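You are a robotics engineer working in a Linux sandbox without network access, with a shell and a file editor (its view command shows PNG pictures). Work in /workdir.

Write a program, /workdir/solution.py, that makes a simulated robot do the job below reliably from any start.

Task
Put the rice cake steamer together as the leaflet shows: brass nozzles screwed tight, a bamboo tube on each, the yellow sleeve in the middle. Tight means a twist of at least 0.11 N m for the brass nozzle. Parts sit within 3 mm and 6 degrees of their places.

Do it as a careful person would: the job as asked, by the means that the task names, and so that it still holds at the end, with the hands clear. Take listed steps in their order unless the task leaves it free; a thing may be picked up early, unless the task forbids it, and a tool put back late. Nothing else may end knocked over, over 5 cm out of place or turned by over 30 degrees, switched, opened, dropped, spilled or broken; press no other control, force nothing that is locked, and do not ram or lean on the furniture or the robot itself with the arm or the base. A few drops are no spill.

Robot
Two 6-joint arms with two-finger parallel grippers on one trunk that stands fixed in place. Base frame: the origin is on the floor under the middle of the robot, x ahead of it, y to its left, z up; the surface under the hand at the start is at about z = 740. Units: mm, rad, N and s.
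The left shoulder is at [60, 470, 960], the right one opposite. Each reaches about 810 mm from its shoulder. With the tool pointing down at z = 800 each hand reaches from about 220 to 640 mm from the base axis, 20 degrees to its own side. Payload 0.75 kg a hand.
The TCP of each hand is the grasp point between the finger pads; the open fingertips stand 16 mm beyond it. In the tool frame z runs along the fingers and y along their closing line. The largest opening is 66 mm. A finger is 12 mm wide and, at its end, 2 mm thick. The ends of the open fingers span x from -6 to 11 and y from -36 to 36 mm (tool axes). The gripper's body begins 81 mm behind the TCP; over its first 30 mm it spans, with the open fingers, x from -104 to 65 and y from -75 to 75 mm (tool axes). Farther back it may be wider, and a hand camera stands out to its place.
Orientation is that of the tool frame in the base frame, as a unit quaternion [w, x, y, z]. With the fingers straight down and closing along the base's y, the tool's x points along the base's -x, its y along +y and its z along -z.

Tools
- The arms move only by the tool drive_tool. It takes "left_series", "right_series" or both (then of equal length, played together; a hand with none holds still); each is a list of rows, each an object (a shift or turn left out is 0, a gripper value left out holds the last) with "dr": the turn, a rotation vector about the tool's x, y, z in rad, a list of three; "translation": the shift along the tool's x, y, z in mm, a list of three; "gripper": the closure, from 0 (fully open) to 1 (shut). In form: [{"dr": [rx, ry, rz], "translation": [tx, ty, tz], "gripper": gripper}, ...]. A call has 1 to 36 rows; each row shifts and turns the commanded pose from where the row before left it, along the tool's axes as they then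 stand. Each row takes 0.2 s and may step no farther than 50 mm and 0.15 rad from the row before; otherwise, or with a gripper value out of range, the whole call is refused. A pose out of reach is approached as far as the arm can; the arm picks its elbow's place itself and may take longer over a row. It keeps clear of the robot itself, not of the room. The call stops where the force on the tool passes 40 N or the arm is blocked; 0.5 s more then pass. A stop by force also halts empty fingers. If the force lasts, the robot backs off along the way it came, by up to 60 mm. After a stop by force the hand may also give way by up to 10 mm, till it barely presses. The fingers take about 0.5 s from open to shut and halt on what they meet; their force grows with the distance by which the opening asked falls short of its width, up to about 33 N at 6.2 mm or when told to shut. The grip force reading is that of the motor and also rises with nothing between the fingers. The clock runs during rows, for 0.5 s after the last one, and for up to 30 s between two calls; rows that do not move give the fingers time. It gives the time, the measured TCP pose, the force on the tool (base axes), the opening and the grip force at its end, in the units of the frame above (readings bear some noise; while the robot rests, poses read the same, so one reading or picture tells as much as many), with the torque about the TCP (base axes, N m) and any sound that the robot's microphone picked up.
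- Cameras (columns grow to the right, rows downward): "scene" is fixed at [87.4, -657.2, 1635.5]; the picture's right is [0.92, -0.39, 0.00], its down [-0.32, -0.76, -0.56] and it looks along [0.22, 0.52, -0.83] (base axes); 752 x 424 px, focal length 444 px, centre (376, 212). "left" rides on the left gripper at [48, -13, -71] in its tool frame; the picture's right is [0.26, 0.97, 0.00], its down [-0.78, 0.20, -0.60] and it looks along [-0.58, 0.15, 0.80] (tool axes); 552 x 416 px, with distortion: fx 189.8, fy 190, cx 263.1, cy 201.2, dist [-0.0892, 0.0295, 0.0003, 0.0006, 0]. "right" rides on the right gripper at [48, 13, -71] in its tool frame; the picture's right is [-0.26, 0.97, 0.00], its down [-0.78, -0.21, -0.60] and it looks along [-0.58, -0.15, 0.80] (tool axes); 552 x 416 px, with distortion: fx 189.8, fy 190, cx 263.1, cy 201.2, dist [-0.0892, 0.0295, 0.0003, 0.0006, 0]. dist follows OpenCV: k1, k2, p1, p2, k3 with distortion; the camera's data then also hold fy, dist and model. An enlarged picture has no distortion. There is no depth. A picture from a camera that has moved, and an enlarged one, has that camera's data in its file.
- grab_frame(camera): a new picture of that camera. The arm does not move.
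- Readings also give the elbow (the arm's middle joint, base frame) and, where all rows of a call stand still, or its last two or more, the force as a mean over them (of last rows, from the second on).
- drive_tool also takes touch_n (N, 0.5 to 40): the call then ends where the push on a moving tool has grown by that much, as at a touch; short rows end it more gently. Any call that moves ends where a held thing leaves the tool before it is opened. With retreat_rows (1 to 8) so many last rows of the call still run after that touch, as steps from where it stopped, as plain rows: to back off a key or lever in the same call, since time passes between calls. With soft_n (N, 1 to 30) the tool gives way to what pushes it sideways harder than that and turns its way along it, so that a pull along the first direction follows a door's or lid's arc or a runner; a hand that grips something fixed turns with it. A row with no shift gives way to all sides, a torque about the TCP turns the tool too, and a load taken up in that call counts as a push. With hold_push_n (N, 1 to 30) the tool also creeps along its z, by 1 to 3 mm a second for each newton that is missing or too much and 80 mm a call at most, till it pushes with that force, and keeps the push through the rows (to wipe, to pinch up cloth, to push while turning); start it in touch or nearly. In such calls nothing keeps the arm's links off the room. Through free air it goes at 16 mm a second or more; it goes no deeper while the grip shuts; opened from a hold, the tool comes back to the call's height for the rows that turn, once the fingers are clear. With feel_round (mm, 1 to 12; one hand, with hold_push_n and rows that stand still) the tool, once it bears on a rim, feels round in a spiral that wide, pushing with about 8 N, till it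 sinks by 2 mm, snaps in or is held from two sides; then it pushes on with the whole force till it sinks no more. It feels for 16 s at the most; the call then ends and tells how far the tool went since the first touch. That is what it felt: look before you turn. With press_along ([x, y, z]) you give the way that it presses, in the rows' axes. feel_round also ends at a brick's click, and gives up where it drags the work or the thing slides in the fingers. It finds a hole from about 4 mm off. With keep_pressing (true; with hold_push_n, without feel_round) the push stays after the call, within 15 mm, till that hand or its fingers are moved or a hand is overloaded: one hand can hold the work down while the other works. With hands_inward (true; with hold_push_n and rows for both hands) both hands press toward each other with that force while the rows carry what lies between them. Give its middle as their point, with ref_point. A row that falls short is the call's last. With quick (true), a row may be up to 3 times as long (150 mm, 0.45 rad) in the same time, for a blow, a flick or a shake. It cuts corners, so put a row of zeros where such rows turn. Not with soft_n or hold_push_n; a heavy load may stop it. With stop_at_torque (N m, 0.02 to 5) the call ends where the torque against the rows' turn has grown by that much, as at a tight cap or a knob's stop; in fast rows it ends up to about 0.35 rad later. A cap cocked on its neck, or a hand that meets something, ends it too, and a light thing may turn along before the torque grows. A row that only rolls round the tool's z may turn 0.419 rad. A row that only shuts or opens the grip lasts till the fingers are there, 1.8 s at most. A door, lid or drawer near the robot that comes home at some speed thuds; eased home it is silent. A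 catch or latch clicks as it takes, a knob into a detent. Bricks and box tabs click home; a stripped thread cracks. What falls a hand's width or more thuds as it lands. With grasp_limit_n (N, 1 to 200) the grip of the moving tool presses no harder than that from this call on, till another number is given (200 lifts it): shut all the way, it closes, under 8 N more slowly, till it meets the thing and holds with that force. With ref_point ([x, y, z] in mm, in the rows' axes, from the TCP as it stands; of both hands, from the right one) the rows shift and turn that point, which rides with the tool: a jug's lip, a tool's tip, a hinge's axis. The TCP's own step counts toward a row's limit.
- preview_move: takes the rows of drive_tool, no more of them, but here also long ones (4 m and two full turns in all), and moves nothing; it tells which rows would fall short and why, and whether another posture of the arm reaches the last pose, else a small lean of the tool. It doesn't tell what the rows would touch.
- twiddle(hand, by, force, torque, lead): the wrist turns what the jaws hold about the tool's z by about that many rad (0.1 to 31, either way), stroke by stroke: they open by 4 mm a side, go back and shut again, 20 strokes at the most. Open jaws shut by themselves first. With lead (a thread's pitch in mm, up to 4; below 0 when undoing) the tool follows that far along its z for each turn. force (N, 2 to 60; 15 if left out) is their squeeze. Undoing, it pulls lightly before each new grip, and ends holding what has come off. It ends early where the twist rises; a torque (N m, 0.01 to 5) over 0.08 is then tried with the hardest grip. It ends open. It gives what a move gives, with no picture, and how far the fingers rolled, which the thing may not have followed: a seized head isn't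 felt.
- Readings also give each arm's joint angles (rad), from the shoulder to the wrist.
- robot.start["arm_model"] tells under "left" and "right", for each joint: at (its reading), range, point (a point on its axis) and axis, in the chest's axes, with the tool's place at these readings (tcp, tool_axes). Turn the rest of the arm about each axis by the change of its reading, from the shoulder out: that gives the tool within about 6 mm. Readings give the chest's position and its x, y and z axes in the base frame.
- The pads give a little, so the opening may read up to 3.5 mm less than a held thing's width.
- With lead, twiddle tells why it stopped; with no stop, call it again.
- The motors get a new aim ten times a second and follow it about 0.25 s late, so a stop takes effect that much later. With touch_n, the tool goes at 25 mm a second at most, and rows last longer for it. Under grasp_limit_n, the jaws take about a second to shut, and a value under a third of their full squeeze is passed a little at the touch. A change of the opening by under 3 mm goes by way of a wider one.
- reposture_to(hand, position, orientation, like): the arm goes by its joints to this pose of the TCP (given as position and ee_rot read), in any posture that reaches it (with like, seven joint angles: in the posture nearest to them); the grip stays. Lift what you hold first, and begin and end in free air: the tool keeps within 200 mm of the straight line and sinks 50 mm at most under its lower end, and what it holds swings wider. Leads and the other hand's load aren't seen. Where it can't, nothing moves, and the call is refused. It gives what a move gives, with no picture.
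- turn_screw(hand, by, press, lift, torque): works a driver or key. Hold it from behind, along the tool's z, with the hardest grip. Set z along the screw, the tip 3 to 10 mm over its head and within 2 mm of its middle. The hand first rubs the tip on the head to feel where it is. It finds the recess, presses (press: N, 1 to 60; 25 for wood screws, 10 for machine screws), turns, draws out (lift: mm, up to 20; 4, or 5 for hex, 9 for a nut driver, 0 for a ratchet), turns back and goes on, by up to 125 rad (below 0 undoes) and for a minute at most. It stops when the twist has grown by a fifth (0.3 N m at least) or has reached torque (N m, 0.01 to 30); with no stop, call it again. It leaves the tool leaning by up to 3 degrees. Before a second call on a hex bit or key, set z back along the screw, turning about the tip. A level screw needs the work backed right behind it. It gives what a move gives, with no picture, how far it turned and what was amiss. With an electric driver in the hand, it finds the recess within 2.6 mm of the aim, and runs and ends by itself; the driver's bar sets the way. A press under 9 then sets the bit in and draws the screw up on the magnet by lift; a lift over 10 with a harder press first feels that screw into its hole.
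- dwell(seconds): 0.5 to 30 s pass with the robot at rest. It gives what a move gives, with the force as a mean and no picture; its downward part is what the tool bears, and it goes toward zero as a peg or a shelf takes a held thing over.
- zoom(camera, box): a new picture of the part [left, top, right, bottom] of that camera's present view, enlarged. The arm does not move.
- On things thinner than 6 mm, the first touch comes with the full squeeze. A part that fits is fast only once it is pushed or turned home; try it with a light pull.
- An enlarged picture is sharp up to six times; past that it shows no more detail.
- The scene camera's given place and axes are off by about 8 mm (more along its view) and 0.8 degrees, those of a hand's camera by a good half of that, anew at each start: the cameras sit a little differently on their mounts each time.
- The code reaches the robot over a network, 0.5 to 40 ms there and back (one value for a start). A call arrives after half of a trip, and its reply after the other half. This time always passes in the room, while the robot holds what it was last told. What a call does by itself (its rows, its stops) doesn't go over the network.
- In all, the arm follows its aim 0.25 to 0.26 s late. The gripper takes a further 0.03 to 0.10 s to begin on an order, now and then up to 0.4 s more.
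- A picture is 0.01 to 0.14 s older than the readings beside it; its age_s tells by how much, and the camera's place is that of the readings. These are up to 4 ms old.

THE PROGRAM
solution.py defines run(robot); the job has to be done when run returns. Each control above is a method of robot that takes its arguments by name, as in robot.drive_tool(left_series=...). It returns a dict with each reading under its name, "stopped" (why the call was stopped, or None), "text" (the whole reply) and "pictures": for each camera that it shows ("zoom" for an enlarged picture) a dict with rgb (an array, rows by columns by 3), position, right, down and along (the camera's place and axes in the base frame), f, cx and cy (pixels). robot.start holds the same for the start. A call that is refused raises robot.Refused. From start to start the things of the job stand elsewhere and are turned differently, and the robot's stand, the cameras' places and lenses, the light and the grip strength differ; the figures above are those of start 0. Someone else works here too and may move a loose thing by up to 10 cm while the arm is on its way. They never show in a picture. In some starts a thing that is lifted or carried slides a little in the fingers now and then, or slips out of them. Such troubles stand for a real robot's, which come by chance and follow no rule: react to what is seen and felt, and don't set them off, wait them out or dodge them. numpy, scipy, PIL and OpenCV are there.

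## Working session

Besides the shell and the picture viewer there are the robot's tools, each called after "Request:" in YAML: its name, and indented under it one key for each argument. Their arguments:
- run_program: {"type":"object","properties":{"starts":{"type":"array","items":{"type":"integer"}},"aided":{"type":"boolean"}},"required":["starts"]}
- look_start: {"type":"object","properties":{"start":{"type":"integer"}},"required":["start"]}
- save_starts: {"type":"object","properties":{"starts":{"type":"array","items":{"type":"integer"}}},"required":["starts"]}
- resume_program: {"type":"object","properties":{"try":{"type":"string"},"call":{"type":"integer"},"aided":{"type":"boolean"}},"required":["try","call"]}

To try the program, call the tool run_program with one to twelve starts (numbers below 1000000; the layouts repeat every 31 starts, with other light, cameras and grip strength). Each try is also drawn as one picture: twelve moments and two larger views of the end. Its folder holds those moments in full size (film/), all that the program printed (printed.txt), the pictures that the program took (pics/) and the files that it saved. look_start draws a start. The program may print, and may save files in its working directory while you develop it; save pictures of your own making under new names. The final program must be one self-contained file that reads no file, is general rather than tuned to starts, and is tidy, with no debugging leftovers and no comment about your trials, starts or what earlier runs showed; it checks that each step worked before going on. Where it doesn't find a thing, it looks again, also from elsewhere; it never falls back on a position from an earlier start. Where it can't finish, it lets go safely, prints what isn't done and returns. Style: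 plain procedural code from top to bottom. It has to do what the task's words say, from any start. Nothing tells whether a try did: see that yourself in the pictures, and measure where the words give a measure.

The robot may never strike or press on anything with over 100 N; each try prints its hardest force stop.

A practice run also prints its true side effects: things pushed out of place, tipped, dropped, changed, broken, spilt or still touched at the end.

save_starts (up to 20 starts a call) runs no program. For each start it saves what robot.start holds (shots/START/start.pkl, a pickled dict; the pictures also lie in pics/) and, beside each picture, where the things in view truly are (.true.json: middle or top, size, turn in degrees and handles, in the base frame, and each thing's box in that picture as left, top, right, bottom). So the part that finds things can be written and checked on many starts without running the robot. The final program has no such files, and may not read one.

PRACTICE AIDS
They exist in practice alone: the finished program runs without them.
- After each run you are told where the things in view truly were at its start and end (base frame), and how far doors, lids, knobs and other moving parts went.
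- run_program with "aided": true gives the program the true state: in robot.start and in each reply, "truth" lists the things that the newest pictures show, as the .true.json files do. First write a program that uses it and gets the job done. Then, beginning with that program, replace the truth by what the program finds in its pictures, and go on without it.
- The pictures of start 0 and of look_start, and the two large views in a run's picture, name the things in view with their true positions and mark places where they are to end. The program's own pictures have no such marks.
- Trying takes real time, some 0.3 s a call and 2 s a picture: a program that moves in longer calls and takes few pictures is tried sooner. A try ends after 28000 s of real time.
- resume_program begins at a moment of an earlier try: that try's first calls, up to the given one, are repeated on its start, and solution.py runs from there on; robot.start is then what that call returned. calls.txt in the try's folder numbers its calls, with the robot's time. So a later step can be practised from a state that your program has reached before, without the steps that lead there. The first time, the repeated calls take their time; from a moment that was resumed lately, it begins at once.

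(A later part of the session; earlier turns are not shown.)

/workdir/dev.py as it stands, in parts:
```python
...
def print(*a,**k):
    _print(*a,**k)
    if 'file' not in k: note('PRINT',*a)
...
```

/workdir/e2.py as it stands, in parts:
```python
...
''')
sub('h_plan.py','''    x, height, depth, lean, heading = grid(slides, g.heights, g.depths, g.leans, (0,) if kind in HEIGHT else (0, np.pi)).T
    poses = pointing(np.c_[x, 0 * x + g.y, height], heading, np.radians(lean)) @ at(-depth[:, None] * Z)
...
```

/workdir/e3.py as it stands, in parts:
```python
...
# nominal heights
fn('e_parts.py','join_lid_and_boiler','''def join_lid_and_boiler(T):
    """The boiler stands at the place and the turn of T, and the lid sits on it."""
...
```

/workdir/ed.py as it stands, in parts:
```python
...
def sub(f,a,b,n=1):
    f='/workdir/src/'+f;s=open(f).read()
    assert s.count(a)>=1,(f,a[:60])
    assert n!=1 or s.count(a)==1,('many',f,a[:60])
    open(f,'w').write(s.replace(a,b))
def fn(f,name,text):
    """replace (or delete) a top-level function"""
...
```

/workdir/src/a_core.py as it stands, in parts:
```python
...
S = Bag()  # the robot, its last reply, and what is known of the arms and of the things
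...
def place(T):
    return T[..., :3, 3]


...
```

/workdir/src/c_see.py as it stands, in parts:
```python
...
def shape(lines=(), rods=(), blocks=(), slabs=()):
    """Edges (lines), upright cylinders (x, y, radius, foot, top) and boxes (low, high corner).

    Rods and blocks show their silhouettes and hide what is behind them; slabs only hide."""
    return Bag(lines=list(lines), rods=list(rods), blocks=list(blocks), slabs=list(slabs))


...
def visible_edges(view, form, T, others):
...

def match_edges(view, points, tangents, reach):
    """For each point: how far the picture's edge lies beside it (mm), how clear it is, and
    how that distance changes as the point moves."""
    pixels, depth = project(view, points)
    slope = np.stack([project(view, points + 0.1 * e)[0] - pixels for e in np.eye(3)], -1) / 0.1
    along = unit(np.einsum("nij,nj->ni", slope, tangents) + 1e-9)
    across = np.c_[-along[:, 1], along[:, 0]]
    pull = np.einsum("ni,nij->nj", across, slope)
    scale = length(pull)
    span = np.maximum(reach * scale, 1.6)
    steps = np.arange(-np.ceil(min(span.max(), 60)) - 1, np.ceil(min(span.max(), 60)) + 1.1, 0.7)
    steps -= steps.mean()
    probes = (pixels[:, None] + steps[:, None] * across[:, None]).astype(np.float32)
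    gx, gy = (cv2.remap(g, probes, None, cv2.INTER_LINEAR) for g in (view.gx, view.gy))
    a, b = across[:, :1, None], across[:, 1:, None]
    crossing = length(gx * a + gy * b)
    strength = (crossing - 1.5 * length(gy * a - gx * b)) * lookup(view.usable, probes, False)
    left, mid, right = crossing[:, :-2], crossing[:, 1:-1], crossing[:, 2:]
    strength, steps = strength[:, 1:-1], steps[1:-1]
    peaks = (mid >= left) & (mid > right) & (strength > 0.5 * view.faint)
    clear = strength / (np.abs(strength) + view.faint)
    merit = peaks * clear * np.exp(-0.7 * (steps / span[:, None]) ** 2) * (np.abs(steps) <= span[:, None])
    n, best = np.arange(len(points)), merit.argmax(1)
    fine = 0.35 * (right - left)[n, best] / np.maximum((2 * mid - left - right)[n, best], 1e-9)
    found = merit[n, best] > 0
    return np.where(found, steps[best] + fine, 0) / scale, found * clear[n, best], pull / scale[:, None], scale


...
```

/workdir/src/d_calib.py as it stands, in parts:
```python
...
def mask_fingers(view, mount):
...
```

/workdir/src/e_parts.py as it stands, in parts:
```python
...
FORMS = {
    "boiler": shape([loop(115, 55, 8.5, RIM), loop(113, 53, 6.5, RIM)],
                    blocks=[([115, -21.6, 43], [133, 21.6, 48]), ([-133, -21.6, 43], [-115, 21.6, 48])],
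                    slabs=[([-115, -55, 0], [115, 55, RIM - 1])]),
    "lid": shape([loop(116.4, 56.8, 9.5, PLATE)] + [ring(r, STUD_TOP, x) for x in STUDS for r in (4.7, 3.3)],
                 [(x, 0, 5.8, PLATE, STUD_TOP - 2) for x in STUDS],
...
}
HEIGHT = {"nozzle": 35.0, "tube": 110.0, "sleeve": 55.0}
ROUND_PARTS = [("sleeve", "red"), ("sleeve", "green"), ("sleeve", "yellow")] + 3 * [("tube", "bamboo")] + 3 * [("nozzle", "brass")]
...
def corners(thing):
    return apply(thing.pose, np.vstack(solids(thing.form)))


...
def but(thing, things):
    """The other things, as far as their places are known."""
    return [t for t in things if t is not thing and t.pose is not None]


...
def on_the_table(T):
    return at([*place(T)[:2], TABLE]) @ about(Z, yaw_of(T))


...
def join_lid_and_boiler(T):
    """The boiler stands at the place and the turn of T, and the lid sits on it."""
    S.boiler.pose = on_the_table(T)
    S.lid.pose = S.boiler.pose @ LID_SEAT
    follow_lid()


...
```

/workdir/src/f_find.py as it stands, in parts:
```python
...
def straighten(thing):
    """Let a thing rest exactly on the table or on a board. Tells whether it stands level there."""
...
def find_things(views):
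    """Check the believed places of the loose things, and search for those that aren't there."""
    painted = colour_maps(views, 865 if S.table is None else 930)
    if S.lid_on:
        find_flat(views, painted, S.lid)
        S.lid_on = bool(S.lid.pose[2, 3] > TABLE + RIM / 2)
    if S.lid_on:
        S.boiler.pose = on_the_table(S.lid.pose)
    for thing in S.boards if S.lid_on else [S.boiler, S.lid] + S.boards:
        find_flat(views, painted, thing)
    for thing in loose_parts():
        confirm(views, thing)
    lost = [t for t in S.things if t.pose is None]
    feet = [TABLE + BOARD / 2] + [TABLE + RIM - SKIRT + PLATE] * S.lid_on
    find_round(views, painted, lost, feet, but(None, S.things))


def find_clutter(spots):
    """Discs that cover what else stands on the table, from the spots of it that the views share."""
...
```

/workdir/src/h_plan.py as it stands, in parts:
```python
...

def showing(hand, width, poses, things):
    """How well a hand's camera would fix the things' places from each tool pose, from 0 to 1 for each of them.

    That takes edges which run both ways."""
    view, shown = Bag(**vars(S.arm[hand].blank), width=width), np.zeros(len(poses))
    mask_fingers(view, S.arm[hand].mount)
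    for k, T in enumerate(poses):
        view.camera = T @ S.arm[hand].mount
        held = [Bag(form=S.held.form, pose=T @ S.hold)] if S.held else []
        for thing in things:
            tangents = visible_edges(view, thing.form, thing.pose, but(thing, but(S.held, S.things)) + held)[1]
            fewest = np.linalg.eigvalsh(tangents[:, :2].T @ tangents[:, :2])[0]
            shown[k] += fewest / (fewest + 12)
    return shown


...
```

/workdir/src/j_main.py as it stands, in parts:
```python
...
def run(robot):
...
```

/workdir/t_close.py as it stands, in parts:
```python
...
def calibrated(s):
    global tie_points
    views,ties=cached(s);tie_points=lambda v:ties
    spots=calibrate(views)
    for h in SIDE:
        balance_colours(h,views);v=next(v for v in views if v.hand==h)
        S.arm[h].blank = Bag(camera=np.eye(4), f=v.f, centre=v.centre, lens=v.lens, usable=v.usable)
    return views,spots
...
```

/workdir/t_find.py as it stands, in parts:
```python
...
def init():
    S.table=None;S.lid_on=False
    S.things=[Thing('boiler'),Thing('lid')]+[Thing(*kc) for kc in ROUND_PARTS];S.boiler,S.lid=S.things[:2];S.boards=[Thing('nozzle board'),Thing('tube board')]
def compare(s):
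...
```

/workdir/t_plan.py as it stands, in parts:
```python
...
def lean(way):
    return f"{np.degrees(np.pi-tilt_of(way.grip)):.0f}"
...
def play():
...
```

```bash
cd /workdir && cat src/j_main.py; cat dev.py; cat build.sh; cat ed.py; cat t_seat.py t_close.py
```

```text
# ---------------------------------------------------------------- the job

MOST_STEPS, MOST_TROUBLES = 80, 14
MISHAPS = Trouble, ValueError, cv2.error  # the last two where a fit or a plan has nothing to go by
# Poses of the left hand for looking over the table: x, y, z, heading and lean. The right hand mirrors them.
SURVEY = np.array([(250, 180, 1020, -20, 0), (340, 70, 960, -35, 0), (455, 30, 960, -25, 25), (470, 170, 990, 15, 20),
                   (570, 300, 960, -85, 5), (450, 330, 950, -20, 25), (470, 470, 960, 10, 20), (330, 480, 980, 25, 5),
                   (330, 330, 950, -50, 5), (250, 470, 1050, 0, 0)], float)


def survey_pictures(hand):
    """Pictures from all over the hand's side; each further survey takes them from somewhere else."""
    take_turn(hand)
    heights, pictures = height_map(S.things, [2 * TRAVEL_MARGIN]), []
    elsewhere = np.random.default_rng(S.troubles).uniform(-1, 1, SURVEY.shape) * (25, 35, 0, 25, 0) * (S.troubles > 0)
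    for x, y, z, heading, lean in SURVEY + elsewhere:
        T = pointing([x, SIDE[hand] * y, z], np.radians(SIDE[hand] * heading), np.radians(lean))
        T = at(max(0, 30 - headroom(heights, T[None], hand_cloud(WIDEST)).min()) * Z) @ T
        if slack(hand, backward(hand, T)) > 0:
            travel(hand, T, WIDEST)
            pictures.append(snapshot(hand))
    return pictures


def survey():
    """Look over the whole table. The first survey that finds the things also calibrates the arms."""
    pictures = {hand: survey_pictures(hand) for hand in SIDE}
    first = S.table is None
    if first:
        for hand in SIDE:
            find_mount(hand, pictures[hand])
    views = [hand_view(hand, picture) for hand in SIDE for picture in pictures[hand]]
    if first:
        spots = calibrate(views)
        for hand, arm in S.arm.items():
            balance_colours(hand, views)
            view = next(v for v in views if v.hand == hand)
            arm.blank = Bag(camera=np.eye(4), f=view.f, centre=view.centre, lens=view.lens, usable=view.usable)
    find_things(views)
    found = but(None, [S.boiler, S.lid] * (not S.lid_on) + S.boards + loose_parts())
    level = [thing for thing in found if straighten(thing)]
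    if first:
        S.clutter = find_clutter(spots)
        S.table = cv2.convexHull(np.vstack([corners(t)[:, :2] for t in level]).astype(np.float32))
    for thing in S.things:
        if thing.pose is None:
            raise Trouble(f"the {thing} isn't found")
    S.lid_on, S.checked, S.surveyed = bool(lid_offset() < 15), False, True
    for thing in loose_parts():
        note_stud(thing)


def set_aside(thing, path, target=None):
    """Set a part down somewhere else. If the hand can't get at a thing, a near neighbour goes first."""
    def distance(part):
        return length(corners(thing)[:, :2] - middle(part)[:2]).min()

    way = way_aside(pick_options(thing), path, (), target) if thing.kind in HEIGHT else None
    for neighbour in sorted(but(thing, loose_parts()), key=distance):
        if not way and distance(neighbour) < 115:
            way = way_aside(pick_options(neighbour), path, [thing])
    if not way:
        raise Trouble(f"no hand gets at the {thing}")
    carry(way)


def bring_boiler(path):
    """Slide the boiler along a path. What is in the way is set aside first."""
    blocking = in_the_way(path)
    thing, own_path = (S.lid, path @ LID_SEAT) if S.lid_on else (S.boiler, path)
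    way = None if blocking else way_to_drag(thing, own_path)
    if way:
        drag(way, own_path[-1])
    else:
        parts = blocking or loose_parts()
        set_aside(min(parts, key=lambda t: length(place(path) - middle(t)).min() - corners(t)[:, 2].max()), path)


def step_for_room():
    """The next step that brings the boiler within reach, or frees a part that the steamer would bar; or None."""
    unscrewed = not all(t.tight for t in S.things if t.kind == "nozzle")
    badly_placed = unscrewed and (out_of_reach(S.boiler.pose) > (16 if S.lid_on else 8) or np.isinf(lid_strain(S.boiler.pose)))
    hemmed = barred_parts(S.boiler.pose)
    stuck = [part for part in hemmed if np.isinf(pick_options(part).costs).all()]
    path = boiler_path(stuck) if badly_placed or stuck else None
    ahead = S.boiler.pose[None] if path is None else path
    for part in barred_parts(ahead[-1]):
        way = way_aside(pick_options(part), ahead)
        if way:
            return "making room round the boiler", lambda: carry(way)
    return None if path is None else ("drawing the boiler within reach", lambda: bring_boiler(path))


def mount(choices):
    """Of these pairs of a thing and a stud, do the easiest. A part that is awkward is first set down somewhere better."""
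    options, target, here = [], None, S.boiler.pose[None]
    for thing, stud in choices:
        if target is None or thing.kind == "sleeve":
            target = mounting(thing, stud)
        way = way_to_mount(pick_options(thing), target)
        options.append((way.cost if way else np.inf, way, thing, target))
    cost, way, thing, target = min(options, key=lambda option: option[0])
    if way is None:
        set_aside(thing, here, target)
    else:
        aside = cost > 7 and thing.kind in HEIGHT and way_aside(pick_options(thing), here, (), target)
        carry(aside if aside and aside.onward + 3 < cost else way)


def lid_is_seated(view):
    """The boiler's handles tell whether the lid sits in the middle and all the way down."""
    measure_resting(view, S.lid)
    guess, others = on_the_table(S.lid.pose), but(S.boiler, S.things)
    T, share = max((fit([view], HANDLES, guess @ at(aside * Y), (4, 4, 0.7), (0, 0, 0.5), CLOSE_REACHES, others)
                    for aside in (0, -7, 7)), key=lambda result: result[1])
    if share < GOOD_FIT or crossing_edges(view, HANDLES, guess, others) < 5:
        return False
    S.boiler.pose = on_the_table(T)
    return bool(lid_offset() < 4.2 and tilt_of(S.lid.pose) < 0.028)


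def check_steamer():
    """Measure all that has been put together. What seems amiss is looked at from two more sides."""
    seated, doubtful = False, [t for t in mounted_parts() if t.kind != "nozzle" or not mounted("tube", t.stud)]
    join_lid_and_boiler(S.lid.pose)
    handles = Bag(kind="handles", form=HANDLES, pose=S.boiler.pose)
    for _ in range(3):
        view = look_down_on([S.lid] + (doubtful if seated else [handles]))
        seated = seated or lid_is_seated(view)
        doubtful = [part for part in doubtful if not is_in_place(view, part)]
        if seated and not doubtful:
            break
        shun()
    S.lid_on = S.checked = seated
    if seated:
        join_lid_and_boiler(S.lid.pose)
        for part in doubtful:
            part.stud = None
        if doubtful:
            raise Trouble(f"the {doubtful[0]} isn't on its stud any more")


def bare(kind):
    """The studs that lack a part of this kind, from right to left."""
    return sorted((stud for stud in range(len(STUDS)) if not mounted(kind, stud)), key=lambda stud: seat(kind, stud)[1, 3])


def stud_for(part):
    """The leaflet shows the red sleeve on the left, the yellow one in the middle, the green one on the right."""
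    if part.colour == "yellow":
        return 1
    studs = [stud for stud in bare(part.kind) if stud != 1 or part.kind != "sleeve"]
    return studs[0] if part.colour in ("brass", "green") else studs[-1]


def next_step():
    """The next step, as words and a function; None when all is done. The parts go on in the leaflet's order."""
    untightened = [t for t in S.things if t.kind == "nozzle" and not t.tight]
    if not S.surveyed:
        return "looking over the table", survey
    if S.lid_on and not S.checked:
        return "checking the steamer", check_steamer
    movable = not any(t.kind == "tube" for t in mounted_parts()) if S.lid_on else not lid_lies_on_boiler()
    step = step_for_room() if movable else None
    if step:
        return step
    if not S.lid_on:
        return "putting the lid on", lambda: mount([(S.lid, None)])
    for nozzle in untightened:
        if nozzle.stud is not None:
            return "screwing a nozzle tight", lambda: screw(nozzle)
    for kind in HEIGHT:
        if bare(kind):
            return f"putting the {kind}s on", lambda: mount([(t, stud_for(t)) for t in loose_parts() if t.kind == kind])
    return None


def let_go():
    """Set down what is held where it was taken, open the hand and lift it."""
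    hand = S.hand
    try:
        if S.held and S.taken_at is not None and opening(hand) > GRIPS[S.held.kind].size - 5:
            travel(hand, at(HOVER * Z) @ S.taken_at)
            lower(hand, S.taken_at @ S.hold, 0)
            S.held.pose = S.taken_at @ S.hold
    except (*MISHAPS, S.robot.Refused) as trouble:
        print(f"While setting down the {S.held}: {trouble}.")
    S.held = None
    try:
        jaws(hand, opening(hand) + OPEN_NARROW)
        park(hand)
    except (*MISHAPS, S.robot.Refused) as trouble:
        print(f"While lifting the hand: {trouble}.")


def what_is_left():
    left = ["the lid isn't on"] * (not S.lid_on) + [f"a {part} isn't on" for part in loose_parts()]
    left += ["a nozzle isn't tight" for part in mounted_parts() if part.kind == "nozzle" and not part.tight]
    return ", ".join(left) or "the last check and the clearing of the hands"


def begin(robot):
    S.robot, S.reply = robot, robot.start
    S.arm = {hand: Bag(offsets=np.zeros(6), shift=np.zeros(3), shunned=[], idle_twists=[]) for hand in SIDE}
    S.boiler, S.lid, S.boards = Thing("boiler"), Thing("lid"), [Thing("nozzle board"), Thing("tube board")]
    S.things = [S.boiler, S.lid] + [Thing(kind, colour) for kind, colour in ROUND_PARTS]
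    S.clutter, S.table, S.hand, S.held, S.hold = [], None, "left", None, None
    S.surveyed, S.lid_on, S.checked, S.troubles = False, False, False, 0
    for hand in SIDE:
        forget_aim(hand)


def run(robot):
    begin(robot)
    for _ in range(MOST_STEPS):
        doing = "planning"
        try:
            step = next_step()
            if step is None:
                for hand in SIDE:
                    park(hand)
                print("The steamer is put together.")
                return
            doing, action = step
            action()
        except (*MISHAPS, robot.Refused) as trouble:
            print(f"While {doing}: {trouble}.")
            S.surveyed, S.troubles = False, S.troubles + 1
            shun()
            let_go()
            if S.troubles > MOST_TROUBLES:
                break
    let_go()
    print(f"Not done: {what_is_left()}.")


import pickle as _pk, time as _tm, resource as _rs
np.set_printoptions(suppress=True,precision=2,linewidth=200)
RESUME=None
_tr=open('trace.txt','w')
def note(*a): print(f"{getattr(S.robot,'n',0)} {S.reply['time']:.0f}s",*a,file=_tr,flush=True)
_print=print
def print(*a,**k):
    _print(*a,**k)
    if 'file' not in k: note('PRINT',*a)
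class Logged:
    def __init__(s,robot,n=0):
        s.r=robot;s.start=robot.start;s.Refused=robot.Refused;s.n=n;s.truth=robot.start.get('truth');s.f=open('log.pkl','wb');s.put('start',{},robot.start)
    def put(s,name,k,r):
        r=dict(r)
        r['pictures']={c:{**p,'rgb':cv2.imencode('.png',p['rgb'],[cv2.IMWRITE_PNG_COMPRESSION,1])[1]} for c,p in r.get('pictures',{}).items()}
        _pk.dump((name,k,r),s.f);s.f.flush()
    def __getattr__(s,name):
        def f(**k):
            r=getattr(s.r,name)(**k);s.n+=1;s.put(name,k,r)
            if r.get('pictures') and 'truth' in r: s.truth=r['truth']
            if r.get('stopped') or r.get('sound'): note('EVENT',r.get('stopped'),r.get('sound'))
            return r
        return f
def state(): return {**{k:v for k,v in vars(S).items() if k not in('robot','reply','things','boards','boiler','lid','held')},'all':[{k:v for k,v in vars(t).items() if k!='form'} for t in S.things+S.boards]}
def setstate(d):
    al=[]
    for v in d.pop('all'): t=Thing(v['kind'],v['colour']);vars(t).update(v);al.append(t)
    vars(S).update(d);S.things,S.boards=al[:-2],al[-2:];S.boiler,S.lid=al[:2];S.held=None
def sketch(view,t,name):
    a=view.rgb.copy();a[~view.usable]//=2
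    p,_=visible_edges(view,t.form,t.pose,but(t,S.things))
    for u in project(view,p)[0]: cv2.circle(a,tuple(int(v*16) for v in u),12,(255,0,255),-1,cv2.LINE_AA,4)
    cv2.imwrite(f'd{S.robot.n:04d}_{name}.jpg',a[...,::-1])
def pp(T): return f"{np.round(T[:3,3],1)} z{np.round(np.degrees(T[:2,2]),1)} yaw{np.degrees(np.arctan2(T[1,0],T[0,0])):.1f}"
def true_of(t):
    c=[u for u in S.robot.truth or [] if u['name'].endswith(t.kind) and (t.colour or '') in u['name']]
    if not c: return ''
    u=min(c,key=lambda u:length(middle(t)-u['centre']));return f"TRUE {u['centre']} {u['yaw']} T{u['tilt']}".replace('.0','')
def wrap(name):
    def deco(f):
        old=globals()[name];globals()[name]=lambda *a,**k:f(old,*a,**k)
    return deco
_last=[0]
@wrap('fit')
def _(old,*a,**k):
    r=old(*a,**k);_last[0]=max(_last[0],r[1]);return r
@wrap('measure')
def _(old,view,t,*a,**k):
    b=t.pose;_last[0]=0
    try: return old(view,t,*a,**k)
    finally: sketch(view,t,t.kind);note('  meas',t,pp(t.pose),'d',np.round(place(t.pose)-place(b),1),f'{_last[0]:.2f}',true_of(t))
@wrap('next_step')
def _(old):
    if S.reply['time']>CAP: raise Cap()
    _pk.dump(state(),open(f'ck{S.robot.n}.pkl','wb'));r=old();note('STEP',r and r[0],f'cpu {_tm.process_time():.0f}',f'lid {lid_offset():.1f}' if S.lid_on else '');return r
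@wrap('grasp')
def _(old,w):
    note(' grasp',w.hand,w.thing,f'lean {np.degrees(np.pi-tilt_of(w.grip)):.0f} cost {w.cost:.1f}',pp(w.start),'to',pp(w.goal) if hasattr(w,'goal') else '')
    r=old(w);note('  gripped',r,opening(w.hand),S.reply[w.hand+'_grasp_force']);return r
@wrap('lower')
def _(old,h,g,e,*a):
    del _st[:];n=S.robot.n;r=old(h,g,e,*a);o=np.array([apply(inverse(g)@T,place(S.hold)) for T in _st or [tool(h)]]);k=np.argmin(abs(o[:,2]-e))
    note(f'  lowered {r:.1f} in {S.robot.n-n} at entry {length(o[k,:2]):.1f} end {length(o[-1,:2]):.1f}',S.reply[h+'_wrist_force']);return r
_st=[]
@wrap('step_to')
def _(old,h,T):
    old(h,T);_st.append(tool(h))
@wrap('survey')
def _(old):
    n=S.troubles
    try: return old()
    finally:
        note('SURVEY',n,[np.degrees(a.offsets).round(1).tolist() for a in S.arm.values()])
        for t in S.things: note('   ',t,t.stud,t.pose is not None and pp(t.pose))
_tw=[]
@wrap('twist')
def _(old,h):
    r=old(h);_tw.append(r);return r
for _n in ('run_down','tighten'):
    @wrap(_n)
    def _(old,h,t,_n=_n):
        del _tw[:-1];p=place(tool(h));r=old(h,t);i=np.mean(S.arm[h].idle_twists)
        note(f'  stroke {_n} {h} {t.turned/6.283:.2f} {r} idle {_tw[0]:.2f}/{i:.2f}',np.round(100*(np.array(_tw[1:])-i)).astype(int),np.round(place(tool(h))-p,1),opening(h),S.reply[h+'_grasp_force']);return r
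CAP=2100
class Cap(Exception): pass
@wrap('begin')
def _(old,robot):
    if not RESUME: return old(robot)
    setstate(_pk.load(open(f'/workdir/runs/{RESUME[0]}/ck{RESUME[1]}.pkl','rb')));S.robot=robot;S.reply=robot.start
@wrap('run')
def _(old,robot):
    try: old(Logged(robot,RESUME[1] if RESUME else 0))
    except Cap: print('CAP',what_is_left())
    finally: print(f"time {S.reply['time']:.0f} cpu {_tm.process_time():.0f} MB {_rs.getrusage(0).ru_maxrss/1000:.0f}")
@wrap('let_go')
def _(old):
    import sys,traceback
    if sys.exc_info()[0] and not isinstance(sys.exc_info()[1],Trouble): traceback.print_exc(file=_tr)
    old()
@wrap('lid_is_seated')
def _(old,v):
    r=old(v);sketch(v,S.boiler,'handles');note('  seated',r,f'{lid_offset():.1f} {np.degrees(tilt_of(S.lid.pose)):.1f}',pp(S.boiler.pose),true_of(S.boiler));return r
@wrap('is_in_place')
def _(old,v,t):
    _last[0]=0;r=old(v,t);sketch(v,t,'placed'+t.kind);note('  in place',t,r,f'{_last[0]:.2f}',true_of(t));return r
cd /workdir; cat src/*.py dev.py > solution.py
if [ -n "$1" ]; then sed -i "s/^RESUME=None/RESUME=('$1',$2)/" solution.py; fi
python -m pyflakes solution.py 2>/dev/null | head
import re
def sub(f,a,b,n=1):
    f='/workdir/src/'+f;s=open(f).read()
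    assert s.count(a)>=1,(f,a[:60])
    assert n!=1 or s.count(a)==1,('many',f,a[:60])
    open(f,'w').write(s.replace(a,b))
def fn(f,name,text):
    """replace (or delete) a top-level function"""
    f='/workdir/src/'+f;s=open(f).read()
    m=re.search(r'^def '+name+r'\(.*?(?=^\S|\Z)',s.replace('\ndef '+name+'(','\ndef '+name+'(',1),re.S|re.M)
    i=s.index('\ndef '+name+'(')+1
    m=re.search(r'\n\n\n(?=\S)',s[i:]);j=i+m.end() if m else len(s)
    text=text.strip('\n')
    s=s[:i]+((text+('\n\n\n' if m else '\n')) if text else '')+s[j:]
    open(f,'w').write(s.rstrip('\n')+'\n')
exec(open('t_close.py').read().split('\nif __name__')[0])
def tr_of(L,n,name):
    u=[u for u in L[n][2]['truth'] if u['name']==name]
    return u[0] if u else None
def pose_of(u,kind): return at(np.array(u['centre'])-CZ[kind]*Z)@about(Z,D(u['yaw']))
def scene(L,n):
    init();S.held=None;S.boards=[];S.things=S.things[:2]
    for u in L[n][2]['truth']:
        k=u['name'].split()[-1]
        if k in HEIGHT and u['tilt']<5: t=Thing(k);t.pose=pose_of(u,k);S.things.append(t)
if __name__=='__main__':
  ims=[]
  for s in map(int,sys.argv[1:]):
    if RUNS[s]=='020': continue
    calibrated(s)
    for run in (f'025_start{s}',f'026_start{s}'):
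        if not os.path.exists('runs/'+run): continue
        L=load(run,False);out=[];k=0
        for line in open(f'runs/{run}/trace.txt'):
            m=re.match(r'(\d+) \d+s +(seated|meas boiler)',line)
            if not m: continue
            n=int(m[1]);v=view_at(L,n);b,l=tr_of(L,n,'steamer boiler'),tr_of(L,n,'steamer lid');scene(L,n)
            if not b or not l: continue
            S.lid.pose,B=pose_of(l,'lid'),pose_of(b,'boiler');B[2,3]=740
            if m[2]=='seated' and k<4:
                k+=1
                S.lid.pose,sh=fit([v],S.lid.form,S.lid.pose,(4,4,2),(2,2,3),CLOSE_REACHES,but(S.lid,S.things))
                g=at([*place(S.lid.pose)[:2],740])@about(Z,yaw_of(S.lid.pose))
                T,sh2=max((fit([v],S.boiler.form,g@at(d*Y),(4,4,0.7),(0,0,0.5),CLOSE_REACHES,but(S.boiler,S.things)) for d in (0,-7,7)),key=lambda r:r[1])
                S.boiler.pose=T;t=visible_edges(v,S.boiler.form,g,but(S.boiler,S.things))[1];few=np.linalg.eigvalsh(t[:,:2].T@t[:,:2])[0]
                out.append(f'{n}: true {length(np.subtract(b["centre"],l["centre"])[:2]):.0f}/{l["centre"][2]-811:.0f} got {lid_offset():.1f} {apply(inverse(T),place(S.lid.pose)-57*Z).round(1)} T{np.degrees(tilt_of(S.lid.pose)):.1f} sh {sh:.2f} {sh2:.2f} few {few:.0f}')
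            elif m[2]!='seated' and v.width<12:
                S.lid.pose=tool(v.hand)@inverse(min(grips('lid')[0],key=lambda G:gap(tool(v.hand)@inverse(G),S.lid.pose)[0]+30*min(gap(tool(v.hand)@inverse(G),S.lid.pose@about(Z,a))[1] for a in (0,np.pi))))
                r=[]
                for d in ((0,0,0),(1.5,0,0),(-1.5,0,0),(0,2,0)):
                    T,sh=fit([v],S.boiler.form,at(d)@B,(3,3,0.7),(0,0,3),CLOSE_REACHES,but(S.boiler,S.things));r.append(f'{place(T-B).round(1)}{sh:.2f}')
                out.append(f'{n}: INHAND '+' '.join(dict.fromkeys(r)))
        print(run,*out,sep='\n   ',flush=True)
exec(open('t_cache.py').read().split('\nif __name__')[0])
import re,os
_c=cached
def cached(s):
    S.arm,raw,ties=pickle.load(open(f'cal/c{s}.pkl','rb'))
    for a in S.arm.values(): a.shift=np.zeros(3);a.shunned=[];a.idle_twists=[]
    return [hand_view(h,c) for h in SIDE for c in raw[h]],ties
def calibrated(s):
    global tie_points
    views,ties=cached(s);tie_points=lambda v:ties
    spots=calibrate(views)
    for h in SIDE:
        balance_colours(h,views);v=next(v for v in views if v.hand==h)
        S.arm[h].blank = Bag(camera=np.eye(4), f=v.f, centre=v.centre, lens=v.lens, usable=v.usable)
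    return views,spots
CZ={'boiler':32.5,'lid':14.5,'nozzle':17.5,'tube':55,'sleeve':27.5}
def view_at(L,n):
    name,k,r=L[n];S.reply=L[n-1][2];h=k['camera'];pic=dict(r['pictures']['zoom'])
    pic['rgb']=cv2.imdecode(pic['rgb'],1) if pic['rgb'].ndim<3 else pic['rgb']
    return hand_view(h,{**pic,"angles": motors(h), "width": opening(h), "tool": read_pose(h)})
def closeups(run):
    L=load(run,False)
    for line in open(f'runs/{run}/trace.txt'):
        m=re.match(r'(\d+) \d+s +meas (\w+ )?(\w+) \[(.*?)\] z\[(.*?)\] yaw(\S+) d \[.*?\] (\S+) TRUE \[(.*?)\] (\S+) T(\d+)',line)
        if not m or float(m[7])<0.45 or int(m[10])>2: continue
        n=int(m[1]);v=view_at(L,n);c=np.array(m[8].split(','),float)
        yield Bag(n=n,view=v,kind=m[3],true=at(c-CZ[m[3]]*Z)@about(Z,D(float(m[9]))),old=np.array(m[4].split(),float),held=v.width<36 and m[3]!='nozzle' or v.width<20)
if __name__=='__main__':
  for s in map(int,sys.argv[1:]):
    if RUNS[s]=='020': continue
    views,spots=calibrated(s);z=spots[(abs(spots[:,2]-742)<6)&(spots[:,0]>250)&(spots[:,0]<700),2];z=z[z<745]
    R={}
    for c in closeups(f'{RUNS[s]}_start{s}'):
        if c.kind=='boiler' and c.view.width<20: continue
        T,sh=fit([c.view],FORMS[c.kind],c.true,(3,3,3),(1,1,2*(c.kind not in HEIGHT)),CLOSE_REACHES[2:])
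        if sh>0.5: R.setdefault(c.kind,[]).append(apply(T,CZ[c.kind]*Z)-apply(c.true,CZ[c.kind]*Z))
    print(s,f'table {np.median(z):.1f} ({len(z)})',*[f'{k} {len(r)} xy {np.sqrt((np.array(r)[:,:2]**2).sum(1).mean()):.1f} z {np.mean(r,0)[2]:.1f}+-{np.std(r,0)[2]:.1f};' for k,r in sorted(R.items())],flush=True)
```

```bash
cd /workdir && cat > e4.py <<'EOF'
from ed import *
sub('e_parts.py','HEIGHT = {"nozzle"','HANDLES = shape(blocks=FORMS["boiler"].blocks, slabs=FORMS["boiler"].slabs)  # what shows of the boiler under its lid\nHEIGHT = {"nozzle"')
sub('c_see.py','def match_edges(','''def crossing_edges(view, form, T, others):
    """How many visible edge points run across the way that most of them run. It takes both ways to fix a place."""
    tangents = visible_edges(view, form, T, others)[1][:, :2]
    return np.linalg.eigvalsh(tangents.T @ tangents)[0]


def match_edges(''')
fn('h_plan.py','showing','''
def showing(hand, width, poses, things):
    """How well a hand's camera would fix the things' places from each tool pose, from 0 to 1 for each of them."""
    view, shown = Bag(**vars(S.arm[hand].blank), width=width), np.zeros(len(poses))
    mask_fingers(view, S.arm[hand].mount)
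    for k, T in enumerate(poses):
        view.camera = T @ S.arm[hand].mount
        held = [Bag(form=S.held.form, pose=T @ S.hold)] if S.held else []
        for thing in things:
            count = crossing_edges(view, thing.form, thing.pose, but(thing, but(S.held, S.things)) + held)
            shown[k] += count / (count + 12)
    return shown
''')
sub('j_main.py','''    join_lid_and_boiler(S.lid.pose)
    handles = Bag(kind="handles", form=HANDLES, pose=S.boiler.pose)
''','''    S.boiler.pose = on_the_table(S.lid.pose)
    handles = Bag(form=HANDLES, pose=S.boiler.pose)
''')
EOF
python e4.py; sh build.sh; cat t_cache.py | head -30; cat t_find.py; cat t_plan.py; cat par3.sh
```

```text
exec(open('t_find.py').read().split('\nif __name__')[0])
RUNS={0:'025',5:'025',9:'025',2:'020',4:'020',6:'020',**{s:'026' for s in (1,3,7,8,10,11,12,13,14,15)}}
def cached(s):
    S.arm,raw,ties=pickle.load(open(f'cal/c{s}.pkl','rb'))
    return [hand_view(h,c) for h in SIDE for c in raw[h]],ties
if __name__=='__main__':
  for s in map(int,sys.argv[1:]):
    L=load(f'{RUNS[s]}_start{s}',False)[:70];S.arm={h:Bag(offsets=np.zeros(6)) for h in SIDE};raw={h:[] for h in SIDE}
    for nm,k,r in L:
        if 'left_opening' in r: S.reply=r
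        h=k.get('camera')
        if nm=='grab_frame' and h in SIDE and len(raw[h])<10:
            p=dict(r['pictures'][h]);p['rgb']=cv2.imdecode(p['rgb'],1);raw[h].append({**p,"angles": motors(h), "width": opening(h), "tool": read_pose(h)})
    for h in SIDE: find_mount(h,raw[h])
    views=[hand_view(h,c) for h in SIDE for c in raw[h]]
    ties=tie_points(views)
    pickle.dump((S.arm,raw,ties),open(f'cal/c{s}.pkl','wb'));print(s,len(views),len(ties),flush=True)
exec(open('off.py').read())
def init():
    S.table=None;S.lid_on=False
    S.things=[Thing('boiler'),Thing('lid')]+[Thing(*kc) for kc in ROUND_PARTS];S.boiler,S.lid=S.things[:2];S.boards=[Thing('nozzle board'),Thing('tube board')]
def compare(s):
    tr=truth(s);es=[];out=[]
    for t in but(None,S.things+S.boards):
        c=[u for u in tr if u['name'].endswith(t.kind) and (t.colour or '').replace('brass','') in u['name']]
        m=apply(t.pose,HEIGHT.get(t.kind,0)/2*Z);u=min(c,key=lambda u:length(m[:2]-u['centre'][:2]));es.append((t,u,m[:2]-u['centre'][:2]))
    e0=np.median([e for _,_,e in es],0)
    for t,u,e in es:
        dy=(np.degrees(yaw_of(t.pose))-u['yaw']+90*(1+('board' in t.kind)))%(180*(1+('board' in t.kind)))-90*(1+('board' in t.kind))
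        bad=length(e-e0)>5 or abs(np.degrees(tilt_of(t.pose))-u['tilt'])>4 or (t.kind not in HEIGHT and abs(dy)>2)
        out.append(f"{t.kind[0]}{length(e-e0):.0f}"+(f"[BAD {t.kind} {pp(t.pose)} true {u['centre']} {u['yaw']} {u['tilt']}]" if bad else f"(T{np.degrees(tilt_of(t.pose)):.0f}/{u['tilt']})" if u['tilt'] else ''))
    return f"{len(es)} {e0} "+' '.join(out)
if __name__=='__main__':
  for s in map(int,sys.argv[1:]):
    views,(errors,firm,spots)=cal(s);t0=time.time();ts=[];init()
    for h in SIDE: balance_colours(h,views)
    find_things(views);ts.append(time.time()-t0)
    level=[t for t in but(None,S.things+S.boards) if straighten(t)]
    o=[S.arm[h].offsets for h in SIDE]
    refine(views,level,errors,firm);ts.append(time.time()-t0)
    for t in but(None,S.things):
        if t not in level: confirm(views,t)
    S.clutter=find_clutter(spots)
    print(s,np.round(ts),compare(s),'clutter',len(S.clutter),np.degrees(S.arm['left'].offsets-o[0]).round(1),flush=True)
    pickle.dump((S.arm,[t.pose for t in S.things+S.boards],S.clutter),open(f'w{s}.pkl','wb'))
# planning only: things jump to their goals
__name__='x';exec(open('t_find.py').read())
def world(s):
    init();tr=truth(s);S.arm={h:Bag(offsets=np.zeros(6),shunned=[],idle_twists=[]) for h in SIDE};S.surveyed=True;S.troubles=0;S.hand='left';S.clutter=[];S.held=S.hold=None;S.checked=False
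    for t in S.things+S.boards:
        u=next(u for u in tr if u['name'].endswith(t.kind) and (t.colour or '') in u['name']);tr.remove(u)
        if t.kind in HEIGHT: t.pose=at(u['centre'])@about(Z,D(u['yaw']))@about(Y,D(u['tilt']))@at(-HEIGHT[t.kind]/2*Z)
        else: t.pose=at([*u['centre'][:2],u['foot_top_z'][0]])@about(Z,D(u['yaw']))
        if t.kind in HEIGHT and not u['tilt']: t.pose[2,3]=u['foot_top_z'][0]
        pass
    for t in loose_parts(): straighten(t)
    S.table=cv2.convexHull(np.vstack([corners(t)[:,:2] for t in S.things+S.boards]).astype(np.float32))
def lean(way):
    return f"{np.degrees(np.pi-tilt_of(way.grip)):.0f}"
def carry(way):
    t=way.thing;t.pose=way.goal
    out.append(f"{way.hand[0].upper()}:{t.kind[0]}{lean(way)}"+('' if way.under else f">{place(way.goal)[:2].astype(int)}")+f"({way.cost:.1f})"+(f"drop{ENTRY[t.kind]-way.entry:.0f}" if way.under and ENTRY[t.kind]-way.entry>1 else ''))
    if t is S.lid: S.lid_on=True;join_lid_and_boiler(t.pose)
    elif way.under: t.stud=way.stud;follow_lid()
def drag(way,goal):
    path=[goal]
    way.thing.pose=path[-1];out.append(f"{way.hand[0].upper()}:drag{lean(way)}x{way.grip[0,3]:.0f}>{place(path[-1])[:2].astype(int)}y{np.degrees(yaw_of(path[-1]))%180:.0f}({way.cost:.1f})")
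def screw(n): n.tight=True;follow_lid()
def check_steamer(): S.checked=True
def play():
    global out
    out=[];t0=time.time();lone_picks.cache_clear()
    try:
        for k in range(40):
            st=next_step()
            if not st: break
            st[1]()
        else: out.append('LOOP')
    except Trouble as e: out.append('FAIL '+str(e))
    return f"{time.time()-t0:.0f}s "+' '.join(out)
if sys.argv[0]=='t_plan.py':
  for s in map(int,sys.argv[1:]):
    world(s);print(s,play(),flush=True)
export OMP_NUM_THREADS=1 OPENBLAS_NUM_THREADS=1 OPENCV_FOR_THREADS_NUM=1
python $1 0 1 2 3 4 5 6 7 > a.txt 2>&1 & python $1 8 9 10 11 12 13 14 15 > b.txt 2>&1; wait; cat a.txt b.txt
```

```bash
cd /workdir && cat off.py | head -40; cat > t_det.py <<'EOF'
exec(open('t_close.py').read().split('\nif __name__')[0])
_src=open('t_plan.py').read()
exec(_src[_src.index('def lean('):_src.index("if sys.argv[0]")])
for s in map(int,sys.argv[1:]):
    views,spots=calibrated(s);t0=time.time();init()
    S.clutter=[];S.held=S.hold=None;S.troubles=0;S.hand='left'
    find_things(views)
    level=[t for t in but(None,S.things+S.boards) if straighten(t)]
    S.clutter=find_clutter(spots)
    S.table = cv2.convexHull(np.vstack([corners(t)[:, :2] for t in level]).astype(np.float32))
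    print(s,f'{time.time()-t0:.0f}s',compare(s),'clutter',len(S.clutter),flush=True)
    pickle.dump((S.arm,[t.pose for t in S.things+S.boards],S.clutter),open(f'w{s}.pkl','wb'))
    S.surveyed=True;S.checked=False
    print('    ',play(),flush=True)
EOF
time sh par3.sh t_det.py
```

```text
import glob,json,pickle,sys,time
for _f in sorted(glob.glob('/workdir/src/*.py')): exec(compile(open(_f).read(),_f,'exec'))
from rl import load
from mont import mont
np.set_printoptions(suppress=True,precision=2,linewidth=200)
D=np.radians
SV=[0,1,2,4,5,6,7,8,9,11,14,15]
def draw(view,items,k=1.0,others=(),gam=1):
    a=cv2.resize((255*(view.rgb/255)**gam).astype(np.uint8),None,fx=k,fy=k,interpolation=cv2.INTER_CUBIC)
    a[cv2.resize(view.usable.astype(np.uint8),a.shape[1::-1])==0]//=2
    for form,T in items:
        p,t=visible_edges(view,form,T,others)
        for u in project(view,p)[0]: cv2.circle(a,tuple(int(v*16) for v in (u+.5)*k-.5),14,(255,0,255),-1,cv2.LINE_AA,4)
    return a
def truth(s):
    th={}
    for c in ['scene','left','right']:
        for t in json.load(open(f'/workdir/shots/{s}/pics/000_{c}.true.json'))['things']: th[(t['name'],tuple(t['centre']))]=t
    out=list(th.values());nb={4:(507,288,-84),6:(420,385,-93),7:(477,439,-84)}.get(s)
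    if nb: out.append(dict(name='nozzle board',centre=[*nb[:2],756],yaw=nb[2],tilt=0,size=[270,250,32],foot_top_z=[740,772]))
    return out
def shots_of(d,n=10):
    L=load(d);S.arm={h:Bag(offsets=np.zeros(6)) for h in SIDE};S.reply=L[0][2];raw={h:[] for h in SIDE}
    for nm,k,r in L:
        if 'left_opening' in r: S.reply=r
        h=k.get('camera')
        if nm=='grab_frame' and h in SIDE and len(raw[h])<n: raw[h].append({**r['pictures'][h],"angles": motors(h), "width": opening(h), "tool": read_pose(h)})
    return raw
def surveyed(d,n=10):
    raw=shots_of(d,n)
    for h in SIDE: find_mount(h,raw[h])
    views=[hand_view(h,c) for h in SIDE for c in raw[h]]
    return views,calibrate(views)
def cal(s):
    S.arm,views,spots=pickle.load(open(f'sv{s}.pkl','rb'))
    for v in views:
        w=make_view({'rgb':v.rgb,'f':1,'cx':0,'cy':0},None,None);v.gx,v.gy,v.faint=w.gx,w.gy,w.faint
    return views,spots
def save(s,views,spots):
    pickle.dump((S.arm,[Bag(**{k:x for k,x in vars(v).items() if k not in('gx','gy')}) for v in views],spots),open(f'sv{s}.pkl','wb'))
0 22s 13 [ 0.75 -0.  ] b2 l1 s1 s0 s0 t0 t1 t1 n1 n0 n1 n2 t1 clutter 268
     14s R:drag0x-0>[384 -84]y170(0.0) L:l20(1.3) R:n10(0.6) L:n20(1.9) L:n10(1.1) R:t35(0.1) R:t35(0.3) R:t35(0.3) R:s40(0.7) R:s40(1.8) R:s50(2.3)
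1 24s 13 [ 0.41 -0.94] b0 l1 s0 s2 s1 t1 t2 t0(T89/90) n1(T20/20) n1 n0 n1 t0 clutter 267
     13s L:drag12x2>[376  20]y80(0.6) L:l0(0.3) L:n10(0.9) L:n0(0.3) L:n20(2.3) R:t35(0.1) R:t35(0.3) R:t65(5.0) R:s40(0.6) R:s50(1.6) R:s40>[525 -15](4.9) L:s40(2.5)
2 24s 13 [ 1.1  -0.34] b1 l0 s1 s1 s1 t1 t0 t0 n0 n0 n1 n1 t1 clutter 274
     9s L:drag12x2>[384  20]y90(0.6) L:l0(0.4) L:n20(1.1) L:n0(0.3) L:n0(0.3) R:t35(0.3) R:t35(0.2) R:t35(0.3) R:s40(0.5) R:s50(1.8) R:s60(3.5)
3 24s 13 [ 0.61 -0.73] b1 l0 s1 s0 s1 t0 t0 t1 n0 n1 n0 n1 t1 clutter 305
     12s R:n10>[ 420 -195](2.3) L:drag0x0>[392  28]y100(0.0) L:l0(0.3) R:n0(0.2) L:n0(0.4) R:n30(2.3) R:t35(0.3) R:t35(0.3) L:t35(0.7) R:s40(0.6) R:s50(1.7) R:s50(3.2)
4 29s 13 [0.62 0.  ] b2 l0 s0 s0 s1 t1 t0 t0 n0(T23/23) n1 n1(T18/16) n1 t0 clutter 260
     14s R:s40>[ 585 -165](2.7) R:t35>[ 570 -270](1.1) L:drag24x-38>[424 -28]y100(2.4) L:l10(0.9) L:n30(2.9) L:n20(1.5) L:n0(1.1) R:t35(0.2) R:t35(0.2) R:t35(0.2) R:s40(0.6) R:s50(1.6) R:s40(1.8)
5 24s 13 [-0.4  -0.06] b1 l0 s1(T90/90) s0 s0 t1 t0 t0 n1 n0 n1(T16/18) n1 t1 clutter 286
     22s R:t35>[ 540 -195](1.8) L:n0>[375 330](2.2) L:drag24x38>[400  28]y100(3.0) L:l0(0.4) L:n20(1.5) L:n0(0.5) L:n10(0.8) L:t35(0.2) R:t35(0.1) R:t35(0.2) R:s40(0.6) R:s50(1.7) R:s50(2.0)
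6 23s 13 [ 0.49 -1.06] b2 l0(T5/6) s0 s1 s1 t1 t1 t1 n0 n1 n0 n2 t1 clutter 282
     9s L:drag0x-0>[384  36]y90(0.0) L:l0(0.6) L:n10(0.8) L:n0(0.3) L:n10(1.2) L:t35(0.1) R:t35(0.2) R:t35(0.2) R:s40(0.7) R:s40(4.3) R:s60(6.6)
7 27s 13 [ 1.71 -0.34] b2 l1 s1 s0 s0 t0 t1 t1 n1 n1 n2 n0 t1 clutter 285
     18s L:drag0x35>[448 156]y90(1.8) L:l0(0.2) L:n0(0.3) L:n0(0.3) L:n0(0.3) L:t35(0.3) L:t35(0.4) R:t35(0.5) R:s40(0.8) L:s50(1.5) L:s15(4.0)
8 26s 13 [-1.13 -0.71] b1 l1 s1 s1 s1 t1 t1 t1(T91/90) n1 n0 n1(T22/21) n0 t1 clutter 276
     18s R:t35>[ 390 -255](2.2) R:drag24x-3>[384 -20]y120(1.2) L:l10(1.0) L:n30(1.9) L:n10(0.9) L:n20(1.4) R:t35(0.3) R:t35(0.4) R:t45(1.4) R:s40(0.6) R:s40(1.2) R:s50(1.9)
9 34s 13 [ 1.63 -0.12] b1 l1 s1 s0 s1(T92/90) t0 t1 t0 n1 n0 n0 n0 t1 clutter 260
     17s R:s15>[ 540 -195](3.7) L:n0>[390 315](2.5) L:drag24x38>[408  20]y110(4.8) L:l0(0.4) L:n20(1.5) L:n0(0.4) L:n0(0.3) R:t35(0.3) R:t35(0.2) R:t35(0.3) R:s40(0.5) R:s50(1.3) R:s50(4.5)
10 22s 13 [ 1.07 -0.69] b0 l1 s0 s1 s0 t0 t1 t1 n1 n0 n0 n0 t1 clutter 300
     20s R:drag0x-0>[416 -36]y80(0.0) L:l10(0.9) R:n10(0.8) L:n20(1.3) L:n0(0.5) R:t35(0.3) R:t35(0.3) R:t35(0.3) R:s40(1.4) R:s50(1.6) R:s60(4.1)
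11 27s 13 [ 0.52 -0.15] b0 l0 s0 s0 s1 t1 t0 t1 n1(T21/21) n0 n1 n0 t0 clutter 257
     11s R:t35>[ 585 -225](2.1) R:drag0x-0>[368 -44]y80(0.4) L:l0(0.5) L:n30(1.9) L:n10(0.8) L:n0(0.3) R:t35(0.1) R:t35(0.2) R:t35(0.2) R:s40(0.6) R:s50(2.4) R:s50(2.9)
12 25s 13 [ 0.67 -0.38] b1 l0 s2 s2 s1 t1 t1 t1 n1 n0 n0 n1 t1 clutter 229
     15s R:n0>[ 360 -225](1.0) R:drag12x-2>[400 -20]y90(0.6) L:l0(0.4) R:n0(0.2) L:n10(1.1) L:n20(1.5) L:t35(0.1) R:t35(0.1) R:t35(0.1) R:s40(0.9) R:s50(1.6) R:s50(1.7)
13 24s 13 [ 1.09 -0.25] b0 l1 s1 s0 s2 t1 t1 t1 n0 n0 n1 n1 t1 clutter 209
     19s R:t35>[ 375 -330](2.1) R:n10>[ 465 -375](3.9) R:drag0x0>[384 -36]y70(0.5) L:l0(0.2) R:n0(0.2) L:n10(0.8) L:n0(0.3) R:t35(0.2) R:t35(0.2) R:t35(0.2) R:s40(0.6) R:s50(1.7) R:s15>[ 525 -315](7.7) R:s60(3.7)
14 27s 13 [ 1.08 -0.23] b1 l0 s1 s1 s1 t1 t1 t1 n0 n1 n0 n1 t0 clutter 191
     29s L:n0>[330 315](1.8) L:drag0x-0>[400  84]y50(0.0) L:l0(0.2) L:n0(0.3) L:n0(0.6) L:n10(0.6) L:t35(0.4) R:t35(0.4) L:t35(0.4) R:s40(0.5) L:s40(6.6) R:s40>[ 375 -150](7.9) L:s60(5.5)
15 30s 13 [ 1.29 -0.3 ] b2 l1 s0 s1 s0 t1 t1 t0 n1 n0 n2(T14/15) n2 t1 clutter 234
     10s R:n0>[ 510 -195](0.9) R:drag12x2>[376 -28]y90(2.0) L:l0(0.5) R:n0(0.1) L:n10(0.9) L:n0(0.8) R:t35(0.1) R:t35(0.2) R:t35(0.2) R:s40(0.5) R:s50(2.2) R:s50(3.3)
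real	6m11.824s
user	11m31.375s
sys	0m1.963s
```

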